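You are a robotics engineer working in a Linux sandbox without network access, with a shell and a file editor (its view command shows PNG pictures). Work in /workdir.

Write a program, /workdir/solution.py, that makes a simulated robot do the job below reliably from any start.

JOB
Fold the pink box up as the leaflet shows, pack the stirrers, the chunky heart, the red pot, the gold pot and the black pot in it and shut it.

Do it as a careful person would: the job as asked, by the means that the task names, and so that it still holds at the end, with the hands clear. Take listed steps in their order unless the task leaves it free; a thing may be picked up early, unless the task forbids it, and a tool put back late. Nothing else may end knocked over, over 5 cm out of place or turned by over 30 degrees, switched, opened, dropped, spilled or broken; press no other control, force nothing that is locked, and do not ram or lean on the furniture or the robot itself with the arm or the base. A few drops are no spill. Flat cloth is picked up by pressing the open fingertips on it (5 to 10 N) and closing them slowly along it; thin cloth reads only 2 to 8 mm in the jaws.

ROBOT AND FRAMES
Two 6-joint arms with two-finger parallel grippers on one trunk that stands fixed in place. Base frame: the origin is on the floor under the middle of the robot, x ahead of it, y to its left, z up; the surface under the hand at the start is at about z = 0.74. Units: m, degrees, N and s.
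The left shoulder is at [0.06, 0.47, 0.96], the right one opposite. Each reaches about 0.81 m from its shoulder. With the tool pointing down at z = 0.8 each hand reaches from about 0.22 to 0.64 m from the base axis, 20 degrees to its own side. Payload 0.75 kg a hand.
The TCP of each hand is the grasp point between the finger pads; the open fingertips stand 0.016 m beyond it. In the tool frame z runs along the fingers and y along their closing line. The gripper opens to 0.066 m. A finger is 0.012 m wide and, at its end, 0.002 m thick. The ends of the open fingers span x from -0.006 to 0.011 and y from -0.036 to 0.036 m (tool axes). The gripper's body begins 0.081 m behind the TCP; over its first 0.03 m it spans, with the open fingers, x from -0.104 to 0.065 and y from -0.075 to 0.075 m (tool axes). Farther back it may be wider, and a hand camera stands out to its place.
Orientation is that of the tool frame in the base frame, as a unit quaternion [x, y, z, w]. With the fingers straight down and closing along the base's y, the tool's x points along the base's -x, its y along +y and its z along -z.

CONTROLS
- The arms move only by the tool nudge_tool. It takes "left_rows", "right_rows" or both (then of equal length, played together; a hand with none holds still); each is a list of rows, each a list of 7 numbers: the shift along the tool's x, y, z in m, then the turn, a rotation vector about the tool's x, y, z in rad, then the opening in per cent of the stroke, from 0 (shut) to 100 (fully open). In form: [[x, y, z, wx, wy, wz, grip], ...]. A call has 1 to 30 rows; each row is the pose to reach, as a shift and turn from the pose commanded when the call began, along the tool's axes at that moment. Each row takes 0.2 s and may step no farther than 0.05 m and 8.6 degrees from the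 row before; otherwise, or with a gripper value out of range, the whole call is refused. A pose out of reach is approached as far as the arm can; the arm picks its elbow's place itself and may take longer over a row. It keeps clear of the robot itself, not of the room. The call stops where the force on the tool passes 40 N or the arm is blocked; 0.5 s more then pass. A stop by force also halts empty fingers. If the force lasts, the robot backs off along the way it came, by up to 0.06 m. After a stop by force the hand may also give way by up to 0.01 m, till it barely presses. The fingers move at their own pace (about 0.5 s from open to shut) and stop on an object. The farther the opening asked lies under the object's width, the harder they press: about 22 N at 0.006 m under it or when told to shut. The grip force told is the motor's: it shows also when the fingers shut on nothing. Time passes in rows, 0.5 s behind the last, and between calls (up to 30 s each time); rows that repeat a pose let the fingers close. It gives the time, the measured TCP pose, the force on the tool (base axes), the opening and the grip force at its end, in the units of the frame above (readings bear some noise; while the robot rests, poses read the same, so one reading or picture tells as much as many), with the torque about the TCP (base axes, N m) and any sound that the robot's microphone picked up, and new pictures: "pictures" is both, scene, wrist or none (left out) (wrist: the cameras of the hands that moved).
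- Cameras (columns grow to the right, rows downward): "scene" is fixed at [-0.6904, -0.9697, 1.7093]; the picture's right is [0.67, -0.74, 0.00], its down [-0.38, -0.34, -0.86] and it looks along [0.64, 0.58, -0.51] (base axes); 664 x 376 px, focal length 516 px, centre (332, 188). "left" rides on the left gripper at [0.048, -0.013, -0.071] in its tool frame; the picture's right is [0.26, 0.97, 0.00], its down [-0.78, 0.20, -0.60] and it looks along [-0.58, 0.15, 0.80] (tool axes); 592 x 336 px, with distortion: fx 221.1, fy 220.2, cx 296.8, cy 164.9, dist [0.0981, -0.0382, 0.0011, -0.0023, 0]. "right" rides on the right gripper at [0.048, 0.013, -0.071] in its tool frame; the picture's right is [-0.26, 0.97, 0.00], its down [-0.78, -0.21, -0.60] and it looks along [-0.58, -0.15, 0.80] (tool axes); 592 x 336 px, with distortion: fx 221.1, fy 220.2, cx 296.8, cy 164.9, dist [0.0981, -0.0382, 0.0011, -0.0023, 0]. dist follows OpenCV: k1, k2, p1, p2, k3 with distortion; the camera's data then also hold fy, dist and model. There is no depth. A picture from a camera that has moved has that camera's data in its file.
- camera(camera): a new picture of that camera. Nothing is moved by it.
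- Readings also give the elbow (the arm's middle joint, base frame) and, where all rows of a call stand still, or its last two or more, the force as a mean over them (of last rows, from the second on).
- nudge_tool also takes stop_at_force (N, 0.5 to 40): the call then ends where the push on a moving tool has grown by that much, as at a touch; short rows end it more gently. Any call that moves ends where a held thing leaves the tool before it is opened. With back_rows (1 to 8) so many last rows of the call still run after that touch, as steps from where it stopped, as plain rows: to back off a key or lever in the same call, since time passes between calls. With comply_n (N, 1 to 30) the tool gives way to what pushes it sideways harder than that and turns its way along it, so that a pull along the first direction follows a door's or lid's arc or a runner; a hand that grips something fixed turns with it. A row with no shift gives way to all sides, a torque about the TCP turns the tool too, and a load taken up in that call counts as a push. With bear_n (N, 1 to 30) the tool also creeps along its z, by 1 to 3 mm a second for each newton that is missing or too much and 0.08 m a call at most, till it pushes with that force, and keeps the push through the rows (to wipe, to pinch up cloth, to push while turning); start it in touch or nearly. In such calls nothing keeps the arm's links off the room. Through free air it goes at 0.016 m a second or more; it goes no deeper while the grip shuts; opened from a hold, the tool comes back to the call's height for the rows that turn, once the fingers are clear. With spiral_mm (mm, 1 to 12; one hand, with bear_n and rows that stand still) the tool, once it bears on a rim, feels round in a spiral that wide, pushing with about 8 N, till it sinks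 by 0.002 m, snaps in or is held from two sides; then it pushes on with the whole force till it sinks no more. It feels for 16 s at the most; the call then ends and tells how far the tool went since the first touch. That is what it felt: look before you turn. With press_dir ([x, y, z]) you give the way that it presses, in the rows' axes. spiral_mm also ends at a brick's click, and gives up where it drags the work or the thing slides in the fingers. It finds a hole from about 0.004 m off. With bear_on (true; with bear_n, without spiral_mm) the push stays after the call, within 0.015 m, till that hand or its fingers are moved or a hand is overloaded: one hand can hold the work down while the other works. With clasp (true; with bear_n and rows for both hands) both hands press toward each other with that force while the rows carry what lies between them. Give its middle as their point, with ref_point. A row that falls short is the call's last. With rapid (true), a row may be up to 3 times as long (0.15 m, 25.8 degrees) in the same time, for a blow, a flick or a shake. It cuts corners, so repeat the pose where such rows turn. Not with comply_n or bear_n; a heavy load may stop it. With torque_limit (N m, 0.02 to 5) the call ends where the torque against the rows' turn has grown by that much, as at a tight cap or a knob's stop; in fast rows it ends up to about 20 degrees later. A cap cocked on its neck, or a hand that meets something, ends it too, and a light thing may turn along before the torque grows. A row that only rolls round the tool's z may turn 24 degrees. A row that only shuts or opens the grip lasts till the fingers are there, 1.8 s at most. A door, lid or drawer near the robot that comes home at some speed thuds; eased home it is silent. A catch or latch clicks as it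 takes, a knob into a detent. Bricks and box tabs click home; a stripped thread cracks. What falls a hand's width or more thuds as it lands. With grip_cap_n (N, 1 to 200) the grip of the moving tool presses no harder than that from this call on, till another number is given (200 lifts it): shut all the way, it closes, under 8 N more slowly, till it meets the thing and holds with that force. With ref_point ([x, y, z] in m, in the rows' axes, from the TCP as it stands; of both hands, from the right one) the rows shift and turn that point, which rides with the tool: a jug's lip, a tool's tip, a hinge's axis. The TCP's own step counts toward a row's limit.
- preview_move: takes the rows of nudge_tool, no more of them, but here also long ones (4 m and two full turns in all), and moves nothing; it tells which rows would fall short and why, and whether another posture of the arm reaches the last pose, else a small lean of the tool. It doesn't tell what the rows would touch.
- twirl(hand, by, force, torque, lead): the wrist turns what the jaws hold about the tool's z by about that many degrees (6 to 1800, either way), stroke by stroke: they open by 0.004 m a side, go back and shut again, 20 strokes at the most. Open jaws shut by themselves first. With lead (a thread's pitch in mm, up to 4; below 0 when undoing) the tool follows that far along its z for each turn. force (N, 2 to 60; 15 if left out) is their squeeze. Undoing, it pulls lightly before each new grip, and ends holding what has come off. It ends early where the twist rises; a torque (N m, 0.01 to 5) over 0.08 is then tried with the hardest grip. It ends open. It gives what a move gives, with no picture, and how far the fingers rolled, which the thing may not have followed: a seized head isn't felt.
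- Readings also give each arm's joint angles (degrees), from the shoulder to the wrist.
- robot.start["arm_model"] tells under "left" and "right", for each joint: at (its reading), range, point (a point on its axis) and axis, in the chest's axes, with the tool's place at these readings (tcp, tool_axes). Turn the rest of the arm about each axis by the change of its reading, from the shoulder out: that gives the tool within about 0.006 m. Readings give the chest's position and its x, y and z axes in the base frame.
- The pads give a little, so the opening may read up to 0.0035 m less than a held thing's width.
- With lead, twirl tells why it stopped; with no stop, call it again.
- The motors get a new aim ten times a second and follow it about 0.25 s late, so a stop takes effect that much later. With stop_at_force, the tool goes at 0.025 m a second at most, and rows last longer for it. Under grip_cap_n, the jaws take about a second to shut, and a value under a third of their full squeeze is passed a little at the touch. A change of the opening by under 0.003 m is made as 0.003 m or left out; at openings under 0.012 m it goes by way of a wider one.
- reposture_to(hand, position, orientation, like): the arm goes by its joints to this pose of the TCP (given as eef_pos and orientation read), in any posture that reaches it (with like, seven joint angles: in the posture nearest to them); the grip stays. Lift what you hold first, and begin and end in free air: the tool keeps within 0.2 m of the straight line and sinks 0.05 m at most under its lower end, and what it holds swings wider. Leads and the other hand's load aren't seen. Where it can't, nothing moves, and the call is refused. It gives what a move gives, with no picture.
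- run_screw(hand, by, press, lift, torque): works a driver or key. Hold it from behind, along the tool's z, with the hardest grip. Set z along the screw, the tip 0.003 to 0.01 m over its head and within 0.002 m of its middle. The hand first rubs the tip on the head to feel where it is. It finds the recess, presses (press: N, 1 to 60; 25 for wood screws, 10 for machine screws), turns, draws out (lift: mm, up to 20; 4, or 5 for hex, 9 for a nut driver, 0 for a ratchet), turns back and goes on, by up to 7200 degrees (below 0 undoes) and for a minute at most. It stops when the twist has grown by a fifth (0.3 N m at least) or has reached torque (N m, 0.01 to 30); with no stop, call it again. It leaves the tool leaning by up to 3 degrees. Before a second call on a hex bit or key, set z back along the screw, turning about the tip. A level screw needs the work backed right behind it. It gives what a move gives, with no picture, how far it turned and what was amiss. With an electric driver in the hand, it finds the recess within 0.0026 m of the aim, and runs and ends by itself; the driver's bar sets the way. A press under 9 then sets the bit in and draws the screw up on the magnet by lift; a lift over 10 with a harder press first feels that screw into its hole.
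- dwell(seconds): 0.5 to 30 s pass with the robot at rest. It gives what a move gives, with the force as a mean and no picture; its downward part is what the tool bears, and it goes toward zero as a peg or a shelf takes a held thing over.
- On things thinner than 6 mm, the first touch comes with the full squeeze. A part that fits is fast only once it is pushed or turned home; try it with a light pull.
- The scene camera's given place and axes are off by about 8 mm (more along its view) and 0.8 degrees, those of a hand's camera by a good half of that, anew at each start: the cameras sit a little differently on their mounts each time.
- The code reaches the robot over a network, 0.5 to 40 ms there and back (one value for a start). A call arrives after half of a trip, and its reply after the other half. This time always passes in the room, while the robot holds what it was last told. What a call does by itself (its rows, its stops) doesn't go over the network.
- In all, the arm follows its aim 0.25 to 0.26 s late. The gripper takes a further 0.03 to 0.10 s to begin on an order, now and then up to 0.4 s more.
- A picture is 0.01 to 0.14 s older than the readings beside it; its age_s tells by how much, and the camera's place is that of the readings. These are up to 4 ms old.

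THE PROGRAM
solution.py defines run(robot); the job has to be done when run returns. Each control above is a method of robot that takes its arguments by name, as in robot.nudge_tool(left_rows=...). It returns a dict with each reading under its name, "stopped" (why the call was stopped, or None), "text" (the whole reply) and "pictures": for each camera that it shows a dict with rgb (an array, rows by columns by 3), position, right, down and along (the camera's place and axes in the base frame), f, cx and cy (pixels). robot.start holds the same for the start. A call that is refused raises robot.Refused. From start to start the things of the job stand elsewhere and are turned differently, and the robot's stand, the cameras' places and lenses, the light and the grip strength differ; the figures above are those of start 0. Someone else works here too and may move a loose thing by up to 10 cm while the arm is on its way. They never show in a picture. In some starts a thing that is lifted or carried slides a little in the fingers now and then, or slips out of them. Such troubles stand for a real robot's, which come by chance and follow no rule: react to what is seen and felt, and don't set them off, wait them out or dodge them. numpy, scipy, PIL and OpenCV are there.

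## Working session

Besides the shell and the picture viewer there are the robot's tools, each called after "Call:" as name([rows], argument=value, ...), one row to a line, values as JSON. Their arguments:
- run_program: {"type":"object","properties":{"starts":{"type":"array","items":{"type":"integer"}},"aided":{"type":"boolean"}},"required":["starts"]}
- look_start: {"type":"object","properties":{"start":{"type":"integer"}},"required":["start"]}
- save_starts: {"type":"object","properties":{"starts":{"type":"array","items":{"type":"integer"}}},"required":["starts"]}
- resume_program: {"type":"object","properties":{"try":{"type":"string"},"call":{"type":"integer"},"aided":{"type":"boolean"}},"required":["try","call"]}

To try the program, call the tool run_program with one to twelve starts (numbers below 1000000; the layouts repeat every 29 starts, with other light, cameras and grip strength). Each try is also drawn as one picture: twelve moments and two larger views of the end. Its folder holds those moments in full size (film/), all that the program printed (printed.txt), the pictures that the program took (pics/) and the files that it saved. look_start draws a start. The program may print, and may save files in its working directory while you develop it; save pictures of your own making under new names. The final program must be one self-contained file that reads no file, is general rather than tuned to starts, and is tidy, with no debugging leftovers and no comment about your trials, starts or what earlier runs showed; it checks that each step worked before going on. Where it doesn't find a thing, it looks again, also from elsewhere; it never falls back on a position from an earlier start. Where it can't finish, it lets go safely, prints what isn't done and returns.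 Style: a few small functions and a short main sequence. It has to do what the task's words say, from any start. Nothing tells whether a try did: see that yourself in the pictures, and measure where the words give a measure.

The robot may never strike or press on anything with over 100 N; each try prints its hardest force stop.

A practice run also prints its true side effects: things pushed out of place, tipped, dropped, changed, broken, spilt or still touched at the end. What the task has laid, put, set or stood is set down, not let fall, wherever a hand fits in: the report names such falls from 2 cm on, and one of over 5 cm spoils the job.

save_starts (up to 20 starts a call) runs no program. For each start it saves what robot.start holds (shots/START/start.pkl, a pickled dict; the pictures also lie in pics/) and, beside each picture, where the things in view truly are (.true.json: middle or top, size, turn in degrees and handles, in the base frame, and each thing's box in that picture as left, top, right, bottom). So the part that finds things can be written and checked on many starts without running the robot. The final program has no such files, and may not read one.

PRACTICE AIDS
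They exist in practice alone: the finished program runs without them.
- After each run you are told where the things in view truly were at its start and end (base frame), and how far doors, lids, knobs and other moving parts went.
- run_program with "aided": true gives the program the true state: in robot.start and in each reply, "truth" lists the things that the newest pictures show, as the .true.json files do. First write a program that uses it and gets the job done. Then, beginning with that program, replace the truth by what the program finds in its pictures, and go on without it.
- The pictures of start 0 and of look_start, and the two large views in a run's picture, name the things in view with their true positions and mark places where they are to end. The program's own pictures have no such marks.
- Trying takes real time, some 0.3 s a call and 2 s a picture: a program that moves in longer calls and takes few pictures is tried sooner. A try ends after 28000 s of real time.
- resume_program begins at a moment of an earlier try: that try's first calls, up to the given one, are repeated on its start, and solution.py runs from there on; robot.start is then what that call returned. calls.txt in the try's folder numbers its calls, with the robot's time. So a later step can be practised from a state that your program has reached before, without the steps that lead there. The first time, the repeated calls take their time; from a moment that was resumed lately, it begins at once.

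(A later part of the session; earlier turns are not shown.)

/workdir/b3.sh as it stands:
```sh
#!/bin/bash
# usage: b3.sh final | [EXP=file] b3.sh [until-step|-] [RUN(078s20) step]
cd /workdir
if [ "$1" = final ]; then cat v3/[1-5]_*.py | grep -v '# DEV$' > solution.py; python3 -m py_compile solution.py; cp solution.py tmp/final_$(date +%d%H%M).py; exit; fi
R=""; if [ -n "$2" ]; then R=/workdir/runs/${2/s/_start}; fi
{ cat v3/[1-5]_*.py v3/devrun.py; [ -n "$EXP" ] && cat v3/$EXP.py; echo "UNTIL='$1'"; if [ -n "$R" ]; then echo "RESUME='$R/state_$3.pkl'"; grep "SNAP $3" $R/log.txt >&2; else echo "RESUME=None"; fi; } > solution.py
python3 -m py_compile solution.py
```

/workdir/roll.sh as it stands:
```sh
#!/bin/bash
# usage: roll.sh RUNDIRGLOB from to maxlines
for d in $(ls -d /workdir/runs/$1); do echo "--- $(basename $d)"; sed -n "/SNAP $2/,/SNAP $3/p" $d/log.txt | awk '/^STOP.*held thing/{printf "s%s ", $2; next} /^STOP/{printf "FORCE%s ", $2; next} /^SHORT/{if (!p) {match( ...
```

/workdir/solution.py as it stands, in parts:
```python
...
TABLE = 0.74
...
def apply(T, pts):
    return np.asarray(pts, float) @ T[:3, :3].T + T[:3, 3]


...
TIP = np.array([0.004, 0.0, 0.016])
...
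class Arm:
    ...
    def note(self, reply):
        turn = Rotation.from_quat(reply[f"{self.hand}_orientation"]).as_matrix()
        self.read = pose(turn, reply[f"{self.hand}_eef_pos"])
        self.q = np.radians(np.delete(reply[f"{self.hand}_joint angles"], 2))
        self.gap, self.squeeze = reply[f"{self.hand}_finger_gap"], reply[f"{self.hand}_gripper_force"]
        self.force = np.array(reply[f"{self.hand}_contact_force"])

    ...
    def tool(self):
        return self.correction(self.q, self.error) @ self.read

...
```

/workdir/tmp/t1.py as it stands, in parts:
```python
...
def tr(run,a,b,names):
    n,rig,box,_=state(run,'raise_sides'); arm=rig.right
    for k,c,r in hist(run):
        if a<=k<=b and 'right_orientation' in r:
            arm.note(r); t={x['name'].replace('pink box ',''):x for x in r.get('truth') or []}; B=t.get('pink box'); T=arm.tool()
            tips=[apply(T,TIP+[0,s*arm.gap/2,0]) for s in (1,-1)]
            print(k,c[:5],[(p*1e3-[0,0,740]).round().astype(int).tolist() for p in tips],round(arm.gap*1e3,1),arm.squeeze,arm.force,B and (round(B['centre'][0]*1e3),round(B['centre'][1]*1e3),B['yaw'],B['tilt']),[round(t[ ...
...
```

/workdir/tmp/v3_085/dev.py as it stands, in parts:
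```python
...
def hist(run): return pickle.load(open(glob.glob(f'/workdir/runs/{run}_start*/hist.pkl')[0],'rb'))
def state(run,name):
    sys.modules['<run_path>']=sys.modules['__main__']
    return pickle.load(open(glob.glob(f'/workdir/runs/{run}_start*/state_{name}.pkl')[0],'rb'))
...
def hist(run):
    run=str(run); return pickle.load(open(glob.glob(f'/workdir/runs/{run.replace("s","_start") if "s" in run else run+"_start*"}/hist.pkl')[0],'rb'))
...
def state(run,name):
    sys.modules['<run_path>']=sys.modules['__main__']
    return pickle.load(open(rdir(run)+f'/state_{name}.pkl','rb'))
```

Call:
run_program(starts=[154,149], aided=true)

```text
start 154: the program ran to its end; ended at 1135 s after 579 calls; force stops 1, the hardest at 40 N; side effects: none; picture: runs/093_start154/film.png
truly, at the start (base frame, m): pink box middle [0.447, -0.141, 0.741], turned 158.0 degrees; stirrers middle [0.477, 0.207, 0.748], turned 13.0 degrees; pink box inside top [0.446, -0.142, 0.743], turned 158.0 degrees; chunky heart middle [0.331, 0.122, 0.749], turned -47.0 degrees; red pot middle [0.543, 0.114, 0.755], turned 64.0 degrees; gold pot middle [0.345, 0.326, 0.755], turned 81.0 degrees; black pot middle [0.653, 0.201, 0.755], turned -97.0 degrees; pink box right side middle [0.333, -0.094, 0.741], turned to 0.0 degrees (shut 90.0, open 0.0); pink box right front ear middle [0.376, 0.01, 0.741], turned to -0.0 degrees (shut 90.0, open 0.0); pink box right back ear middle [0.291, -0.198, 0.741], turned to 0.0 degrees (shut 90.0, open 0.0); pink box front wall middle [0.489, -0.037, 0.741], turned to -0.0 degrees (shut 90.0, open 0.0); pink box wall top middle [0.5, -0.01, 0.741], turned to -0.0 degrees (shut 90.0, open 0.0); pink box back wall middle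 [0.404, -0.245, 0.741], turned to -0.0 degrees (shut 90.0, open 0.0); pink box inner wall middle [0.511, 0.016, 0.741], turned to -0.0 degrees (shut 90.0, open 0.0); pink box right lid wing middle [0.259, -0.304, 0.741], turned to 0.0 degrees (shut 90.0, open 0.0); pink box lid middle [0.364, -0.344, 0.741], turned to 0.0 degrees (shut 90.0, open 0.0)
truly, at the end (base frame, m): pink box middle [0.375, -0.066, 0.741], turned -180.0 degrees; stirrers middle [0.477, 0.207, 0.748], turned 13.0 degrees; pink box inside top [0.375, -0.068, 0.743], turned -180.0 degrees; chunky heart middle [0.331, 0.122, 0.749], turned -47.0 degrees; red pot middle [0.543, 0.114, 0.755], turned 64.0 degrees; gold pot middle [0.345, 0.326, 0.755], turned 81.0 degrees; black pot middle [0.653, 0.201, 0.755], turned -97.0 degrees; pink box lid flap middle [0.376, -0.33, 0.881], turned to 59.0 degrees (shut 90.0, open 0.0); pink box right lid wing middle [0.285, -0.255, 0.834], turned to 94.6 degrees (shut 90.0, open 0.0); pink box lid middle [0.376, -0.263, 0.815], turned to -1.3 degrees (shut 90.0, open 0.0); pink box left lid wing middle [0.469, -0.255, 0.834], turned to 86.9 degrees (shut 90.0, open 0.0); pink box right back ear middle [0.307, -0.151, 0.767], turned to 86.5 degrees (shut 90.0, open 0.0); pink box back wall middle [0.376, -0.174, 0.756], turned to 34.6 degrees (shut 90.0, open 0.0); pink box left back ear middle [0.444, -0.151, 0.767], turned to 85.1 degrees (shut 90.0, open 0.0); pink box wall top middle [0.375, 0.018, 0.792], turned to 93.2 degrees (shut 90.0, open 0.0); pink box right side middle [0.279, -0.066, 0.767], turned to 89.8 degrees (shut 90.0, open 0.0)
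truly, parts that move: pink box right side turns from 90 (shut) to 0 (open) degrees: 0 at the start, 0 to 134.3 on the way, 89.8 at the end; pink box right front ear turns from 90 (shut) to 0 (open) degrees: -0 at the start, -0.7 to 147.6 on the way, 89.6 at the end; pink box right back ear turns from 90 (shut) to 0 (open) degrees: 0 at the start, -0.3 to 148.3 on the way, 86.5 at the end; pink box front wall turns from 90 (shut) to 0 (open) degrees: -0 at the start, -1.7 to 90.7 on the way, 89.5 at the end; pink box wall top turns from 90 (shut) to 0 (open) degrees: -0 at the start, -0.1 to 93.9 on the way, 93.2 at the end; pink box back wall turns from 90 (shut) to 0 (open) degrees: -0 at the start, -0.5 to 90.5 on the way, 34.6 at the end; pink box inner wall turns from 90 (shut) to 0 (open) degrees: -0 at the start, -1 to 109.7 on the way, 86 at the end; pink box right lid wing turns from 90 (shut) to 0 (open) degrees: 0 at the start, 0 to 159.2 on the way, 94.6 at the end
ended

start 149: the program ran to its end; ended at 1052 s after 528 calls; force stops 0; side effects: none; picture: runs/093_start149/film.png
truly, at the start (base frame, m): pink box middle [0.428, -0.074, 0.741], turned -180.0 degrees; stirrers middle [0.353, 0.224, 0.748], turned 93.0 degrees; pink box inside top [0.428, -0.076, 0.743], turned -180.0 degrees; chunky heart middle [0.371, 0.36, 0.749], turned 138.0 degrees; red pot middle [0.527, 0.258, 0.755], turned 6.0 degrees; gold pot middle [0.601, 0.267, 0.755], turned 123.0 degrees; black pot middle [0.541, 0.185, 0.755], turned -5.0 degrees; pink box inner wall middle [0.428, 0.095, 0.741], turned to -0.0 degrees (shut 90.0, open 0.0); pink box right front ear middle [0.306, 0.038, 0.741], turned to -0.0 degrees (shut 90.0, open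 0.0); pink box right side middle [0.306, -0.075, 0.741], turned to 0.0 degrees (shut 90.0, open 0.0); pink box wall top middle [0.428, 0.067, 0.741], turned to -0.0 degrees (shut 90.0, open 0.0); pink box front wall middle [0.428, 0.038, 0.741], turned to -0.0 degrees (shut 90.0, open 0.0); pink box right back ear middle [0.306, -0.186, 0.741], turned to 0.0 degrees (shut 90.0, open 0.0); pink box left front ear middle [0.55, 0.038, 0.741], turned to -0.0 degrees (shut 90.0, open 0.0); pink box back wall middle [0.428, -0.187, 0.741], turned to -0.0 degrees (shut 90.0, open 0.0); pink box left side middle [0.55, -0.074, 0.741], turned to 0.0 degrees (shut 90.0, open 0.0)
truly, at the end (base frame, m): pink box middle [0.368, -0.067, 0.741], turned -180.0 degrees; stirrers middle [0.353, 0.224, 0.748], turned 93.0 degrees; pink box inside top [0.368, -0.069, 0.743], turned -180.0 degrees; red pot middle [0.527, 0.258, 0.755], turned 6.0 degrees; gold pot middle [0.601, 0.267, 0.755], turned 123.0 degrees; black pot middle [0.541, 0.185, 0.755], turned -5.0 degrees; pink box lid flap middle [0.369, -0.331, 0.882], turned to 58.8 degrees (shut 90.0, open 0.0); pink box right lid wing middle [0.277, -0.256, 0.834], turned to 90.4 degrees (shut 90.0, open 0.0); pink box lid middle [0.369, -0.264, 0.816], turned to -1.1 degrees (shut 90.0, open 0.0); pink box left lid wing middle [0.458, -0.256, 0.834], turned to 97.2 degrees (shut 90.0, open 0.0); pink box right back ear middle [0.3, -0.153, 0.767], turned to 86.5 degrees (shut 90.0, open 0.0); pink box back wall middle [0.369, -0.175, 0.756], turned to 34.6 degrees (shut 90.0, open 0.0); pink box left back ear middle [0.437, -0.153, 0.767], turned to 84.8 degrees (shut 90.0, open 0.0); pink box right side middle [0.272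, -0.068, 0.767], turned to 89.4 degrees (shut 90.0, open 0.0); pink box wall top middle [0.368, 0.016, 0.792], turned to 91.6 degrees (shut 90.0, open 0.0); pink box right front ear middle [0.301, 0.016, 0.767], turned to 89.6 degrees (shut 90.0, open 0.0)
truly, parts that move: pink box inner wall turns from 90 (shut) to 0 (open) degrees: -0 at the start, -1.4 to 110.2 on the way, 87.6 at the end; pink box right front ear turns from 90 (shut) to 0 (open) degrees: -0 at the start, -0.6 to 147.1 on the way, 89.6 at the end; pink box right side turns from 90 (shut) to 0 (open) degrees: 0 at the start, 0 to 124.5 on the way, 89.4 at the end; pink box wall top turns from 90 (shut) to 0 (open) degrees: -0 at the start, -0.1 to 92.2 on the way, 91.6 at the end; pink box front wall turns from 90 (shut) to 0 (open) degrees: -0 at the start, -1.6 to 91.1 on the way, 89.4 at the end; pink box right back ear turns from 90 (shut) to 0 (open) degrees: 0 at the start, 0 to 148.2 on the way, 86.5 at the end; pink box left front ear turns from 90 (shut) to 0 (open) degrees: -0 at the start, -8.2 to 144.8 on the way, 89.6 at the end; pink box back wall turns from 90 (shut) to 0 (open) degrees: -0 at the start, -1.7 to 90.5 on the way, 34.6 at the end
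ended
```

```bash
cd /workdir && ./roll.sh '093_*' crease_lid pack_things 60 | grep -v "#"; grep -h "STOP" runs/093_*/log.txt | cut -c1-120
```

```text
--- 093_start149
== SNAP crease_lid 350
[367] seat floor 2.9 gap 52.9/51.8 6.0 t37
[372] stroke 36 0.1 LLW=14 t37
[382] seat floor 2.6 gap 52.2/50.6 6.4 t37
[389] stroke 44 3.7 LLW=69 t37
[399] seat floor 2.7 gap 57.3/58.0 3.5 t36
[404] over 135 0.0 LLW=147 t36
[414] seat floor 2.4 gap 43.7/42.5 6.9 BW=36 LLW=91 t36
[419] over 152 0.0 LLW=162 t36
[441] seat floor 2.6 gap 49.6/51.8 0.1 t35
[448] stroke 44 4.3 RLW=53 t35
[458] seat floor 2.8 gap 43.7/46.5 0.0 t35
[465] stroke 44 3.9 RLW=82 t35
[475] seat floor 2.9 gap 55.5/58.0 0.0 t35
[480] over 145 0.1 RLW=152 t35
[492] seat floor 3.6 gap 44.8/46.9 0.0 t35
[497] stroke 36 0.0 LF=88 t34
[507] seat floor 3.5 gap 55.9/58.0 0.0 t34
[512] over 103 0.0 LF=101 t34
== SNAP pack_things 528
--- 093_start154
== SNAP crease_lid 404
[421] seat floor 2.9 gap 52.1/51.8 0.0 t37
[426] stroke 36 0.1 LLW=13 t37
[436] seat floor 2.6 gap 54.1/50.9 8.0 t37
[443] stroke 44 6.4 LLW=67 t37
[453] seat floor 3.3 gap 57.1/58.0 4.6 LLW=40 t36
[458] over 134 0.1 LLW=146 t36
[480] seat floor 3.8 gap 48.8/51.8 0.1 t36
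[484] stroke 28 0.0 RLW=10 t36
[494] seat floor 3.6 gap 47.9/51.2 0.1 BW=35 t35
FORCE496 [499] stroke 20 0.0 t35
[509] seat floor 3.7 gap 49.5/50.7 0.1 t34
[516] stroke 44 4.1 RLW=62 t34
[526] seat floor 3.5 gap 56.1/58.0 0.1 t34
[531] over 129 0.0 RLW=130 t34
[541] seat floor 3.9 gap 47.9/49.1 0.1 t34
[546] over 152 0.0 RLW=158 t34
[558] seat floor 4.1 gap 56.4/58.0 0.1 t34
[563] over 103 0.1 LF=101 t34
== SNAP pack_things 579
STOP 279 stopped in row 5 (left hand): the held thing left the tool; the commanded pose is now the 
STOP 318 stopped in row 5 (left hand): the held thing left the tool; the commanded pose is now the 
STOP 496 stopped in row 5 (right hand): the force on the tool passed its limit at 40 N (the reading
```

```bash
cd /workdir && ./b3.sh final && cmp solution.py tmp/final_ok_092.py && echo same
cat > tmp/strk.py <<'EOF'
import sys
exec(open('/workdir/v3/dev.py').read())
run,a,b=sys.argv[1],int(sys.argv[2]),int(sys.argv[3])
n,rig,box,_=state(run,sys.argv[4] if len(sys.argv)>4 else 'crease_lid'); arm=rig.right
for k,c,r in hist(run):
    if a<=k<=b and 'right_orientation' in r and c!='camera':
        arm.note(r); T=arm.tool()
        t={x['name'].replace('pink box ',''):x for x in r.get('truth') or []}
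        A,B=sorted((apply(T,TIP+s*Y*arm.gap/2) for s in (1,-1)),key=lambda p:-p[0])
        L=t.get('lid',{}).get('centre',[0,0,0])
        print(k,c[:3],'in',((A-[L[0],L[1],TABLE])*1e3).round(1),'out',((B-[L[0],L[1],TABLE])*1e3).round(1),round(arm.gap*1e3,1),arm.squeeze,arm.force,'lid',L[:2],[t[x]['now'] for x in ('right lid wing',) if x in t])
EOF
python3 tmp/strk.py 093s154 476 517
```

```text
same
476 nud in [-84.6  -4.7  77.5] out [-146.6   -5.5   74.9] 62.0 0.1 [ 2.  -0.2  3. ] lid [0.407, -0.294] [0.2]
477 nud in [-86.1  -5.4  13.7] out [-148.1   -6.2   11.1] 62.0 0.1 [ 2.3 -0.6  3. ] lid [0.407, -0.294] [0.2]
478 nud in [-87.1  -6.6   4.3] out [-148.5   -7.1    1.8] 61.4 0.0 [-2.4 -2.1 20.6] lid [0.407, -0.294] [0.2]
479 nud in [-87.2  -6.6   4.2] out [-149.2   -7.2    1.6] 62.0 0.5 [ 1.5 -1.1 21.6] lid [0.407, -0.294] [0.2]
480 nud in [-87.5  -6.5   4.1] out [-136.3   -7.1    2.1] 48.8 0.1 [-7.7 -3.9 28.4] lid [0.407, -0.294] [0.3]
481 nud in [-87.4  -6.5   4. ] out [-135.5   -7.1    2.2] 48.2 10.1 [-3.4 -1.7 31.6] lid [0.407, -0.294] [0.5]
482 nud in [-87.2  -6.7   4.1] out [-133.6   -7.2   14. ] 47.5 7.9 [-15.2  -7.9  32.3] lid [0.407, -0.294] [16.9]
483 nud in [-86.8  -6.2   4. ] out [-130.9   -6.8   20. ] 46.9 5.3 [-14.4  -6.8  26.7] lid [0.407, -0.294] [26.1]
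484 nud in [-86.9  -6.1   4.5] out [-119.7   -6.3   21.6] 37.0 0.0 [-11.2  -5.9  17.6] lid [0.407, -0.294] [10.1]
485 nud in [-87.   -6.    4.5] out [-119.3   -6.2   21.7] 36.6 0.1 [-10.9  -6.2  18.3] lid [0.407, -0.294] [10.1]
486 nud in [-87.5  -5.5   6. ] out [-152.7   -5.9   15.8] 66.0 0.1 [ 6.7  3.3 -6.1] lid [0.409, -0.293] [10.1]
487 nud in [-87.7  -5.4  83.8] out [-153.7   -5.8   84. ] 66.0 0.1 [ 7.2  3.  -2.7] lid [0.409, -0.293] [10.1]
488 nud in [-21.2 -76.1 119.2] out [-87.2 -76.7 119.2] 66.0 0.0 [-8.8 -1.8  0. ] lid [0.409, -0.293] [10.1]
490 nud in [-83.9  -5.1  76.9] out [-145.    -5.5   76.1] 61.1 0.0 [ 2.  -0.8  3.2] lid [0.409, -0.293] [10.1]
491 nud in [-86.4  -6.1  14.5] out [-147.5   -6.4   13.5] 61.1 0.1 [1.8 0.9 3.1] lid [0.409, -0.293] [10.1]
492 nud in [-88.   -7.6   4.2] out [-148.1   -7.9    3.5] 60.1 0.0 [-2.  -1.  19.2] lid [0.409, -0.293] [10.1]
493 nud in [-87.9  -7.6   4.1] out [-148.6   -8.     3.2] 60.7 0.1 [-2.4 -2.1 21.4] lid [0.409, -0.293] [10.1]
494 nud in [-88.3  -7.5   3.9] out [-136.2   -7.9    3.5] 47.9 0.1 [-7.9 -5.8 30.7] lid [0.409, -0.293] [10.1]
495 nud in [-88.1  -7.6   4. ] out [-134.3   -7.9    3.6] 46.2 9.3 [-5.8 -4.6 28.3] lid [0.409, -0.293] [10.1]
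496 nud in [-88.4  -7.2   4.7] out [-132.6   -7.7   14.1] 45.2 6.0 [2.7 2.1 4. ] lid [0.409, -0.293] [24.4]
497 rep in [-88.4  -7.3   4.6] out [-132.6   -7.7   14. ] 45.2 6.6 [2.1 1.6 4.5] lid [0.409, -0.293] [24.2]
498 rep in [-88.8  -7.2   4.7] out [-132.8   -7.7   14. ] 44.9 4.7 [0.1 0.1 1.5] lid [0.409, -0.293] [24.2]
499 nud in [-93.5  -7.4   4. ] out [-127.7   -7.8   16.4] 36.3 0.0 [-13.3  -5.6  25.4] lid [0.412, -0.292] [12.2]
500 nud in [-93.6  -7.3   4.2] out [-128.2   -7.6   17.4] 37.0 0.1 [-13.   -6.2  16.4] lid [0.412, -0.292] [12.2]
501 nud in [-95.5  -6.7   5.7] out [-160.4   -6.8   13. ] 65.3 0.0 [ 6.3  3.1 -5.8] lid [0.419, -0.291] [12.2]
502 nud in [-95.2  -7.4  85. ] out [-160.5   -7.4   85.1] 65.3 0.2 [ 6.1  3.  -3.3] lid [0.419, -0.291] [12.2]
503 nud in [-27.8 -76.1 120. ] out [-93.1 -76.6 120. ] 65.3 0.2 [-7.1 -1.6 -1. ] lid [0.419, -0.291] [12.2]
505 nud in [-85.3  -4.9  78. ] out [-144.7   -5.3   77. ] 59.4 0.1 [1.7 0.4 3.4] lid [0.419, -0.291] [12.2]
506 nud in [-86.5  -5.4  14.3] out [-145.9   -5.7   13.3] 59.4 0.1 [2.1 0.1 3.2] lid [0.419, -0.291] [12.2]
507 nud in [-87.9  -6.6   4.2] out [-146.6   -6.9    3.4] 58.7 0.1 [-1.1 -3.3 18.6] lid [0.419, -0.291] [12.2]
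508 nud in [-87.7  -6.3   4.1] out [-149.7   -6.6    3. ] 62.0 0.1 [-0.6 -0.9 19.6] lid [0.419, -0.291] [12.2]
509 nud in [-87.8  -6.6   3.8] out [-137.2   -6.9    3.3] 49.5 0.1 [-8.4 -5.  28.6] lid [0.419, -0.291] [12.2]
510 nud in [-87.7  -6.3   3.9] out [-134.6   -6.5    3.3] 46.9 8.6 [-6.4 -4.2 28.5] lid [0.419, -0.291] [12.4]
511 nud in [-87.4  -6.4   3.8] out [-132.6   -6.8   13.5] 46.2 6.4 [-15.3  -6.5  34.1] lid [0.419, -0.291] [26.9]
512 nud in [-87.2  -6.4   4.1] out [-129.9   -6.7   19.7] 45.5 9.0 [-16.   -7.   30.6] lid [0.419, -0.291] [36.2]
513 nud in [-87.1  -6.2   4.2] out [-126.6   -6.5   25. ] 44.6 6.2 [-16.4  -6.4  28.2] lid [0.419, -0.291] [45.0]
514 nud in [-87.9  -6.    4.4] out [-122.5   -6.4   29.8] 42.9 6.3 [-15.9  -6.3  22.5] lid [0.419, -0.291] [54.1]
515 nud in [-87.4  -5.7   4.4] out [-117.8   -6.1   33.7] 42.2 3.9 [-18.1  -8.5  24.6] lid [0.419, -0.291] [62.3]
516 dwe in [-87.7  -6.5   4.4] out [-118.    -6.8   33.8] 42.2 4.1 [-15.3  -8.   23.5] lid [0.42, -0.29] [62.5]
517 nud in [-87.3  -5.9   4.5] out [-117.    -6.1   32.6] 40.9 0.1 [ 3.2  1.1 10.6] lid [0.42, -0.29] [34.2]
```

```bash
cd /workdir && cmp solution.py tmp/final_ok_092.py && echo same && wc solution.py && ls && cat b3.sh
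```

```text
same
 1647 10037 78216 solution.py
__pycache__
b2.sh
b3.sh
base_torque.py
build.sh
clear.py
dev.py
fit0.py
fit1.py
fit2.py
fit3.py
fit4.py
fit5.py
fit6.py
fit7.py
hist.py
last.sh
mont.py
old
pics
roll.sh
runs
shots
solution.py
src
start0
sum.sh
tmp
v2
v3
#!/bin/bash
# usage: b3.sh final | [EXP=file] b3.sh [until-step|-] [RUN(078s20) step]
cd /workdir
if [ "$1" = final ]; then cat v3/[1-5]_*.py | grep -v '# DEV$' > solution.py; python3 -m py_compile solution.py; cp solution.py tmp/final_$(date +%d%H%M).py; exit; fi
R=""; if [ -n "$2" ]; then R=/workdir/runs/${2/s/_start}; fi
{ cat v3/[1-5]_*.py v3/devrun.py; [ -n "$EXP" ] && cat v3/$EXP.py; echo "UNTIL='$1'"; if [ -n "$R" ]; then echo "RESUME='$R/state_$3.pkl'"; grep "SNAP $3" $R/log.txt >&2; else echo "RESUME=None"; fi; } > solution.py
python3 -m py_compile solution.py
```

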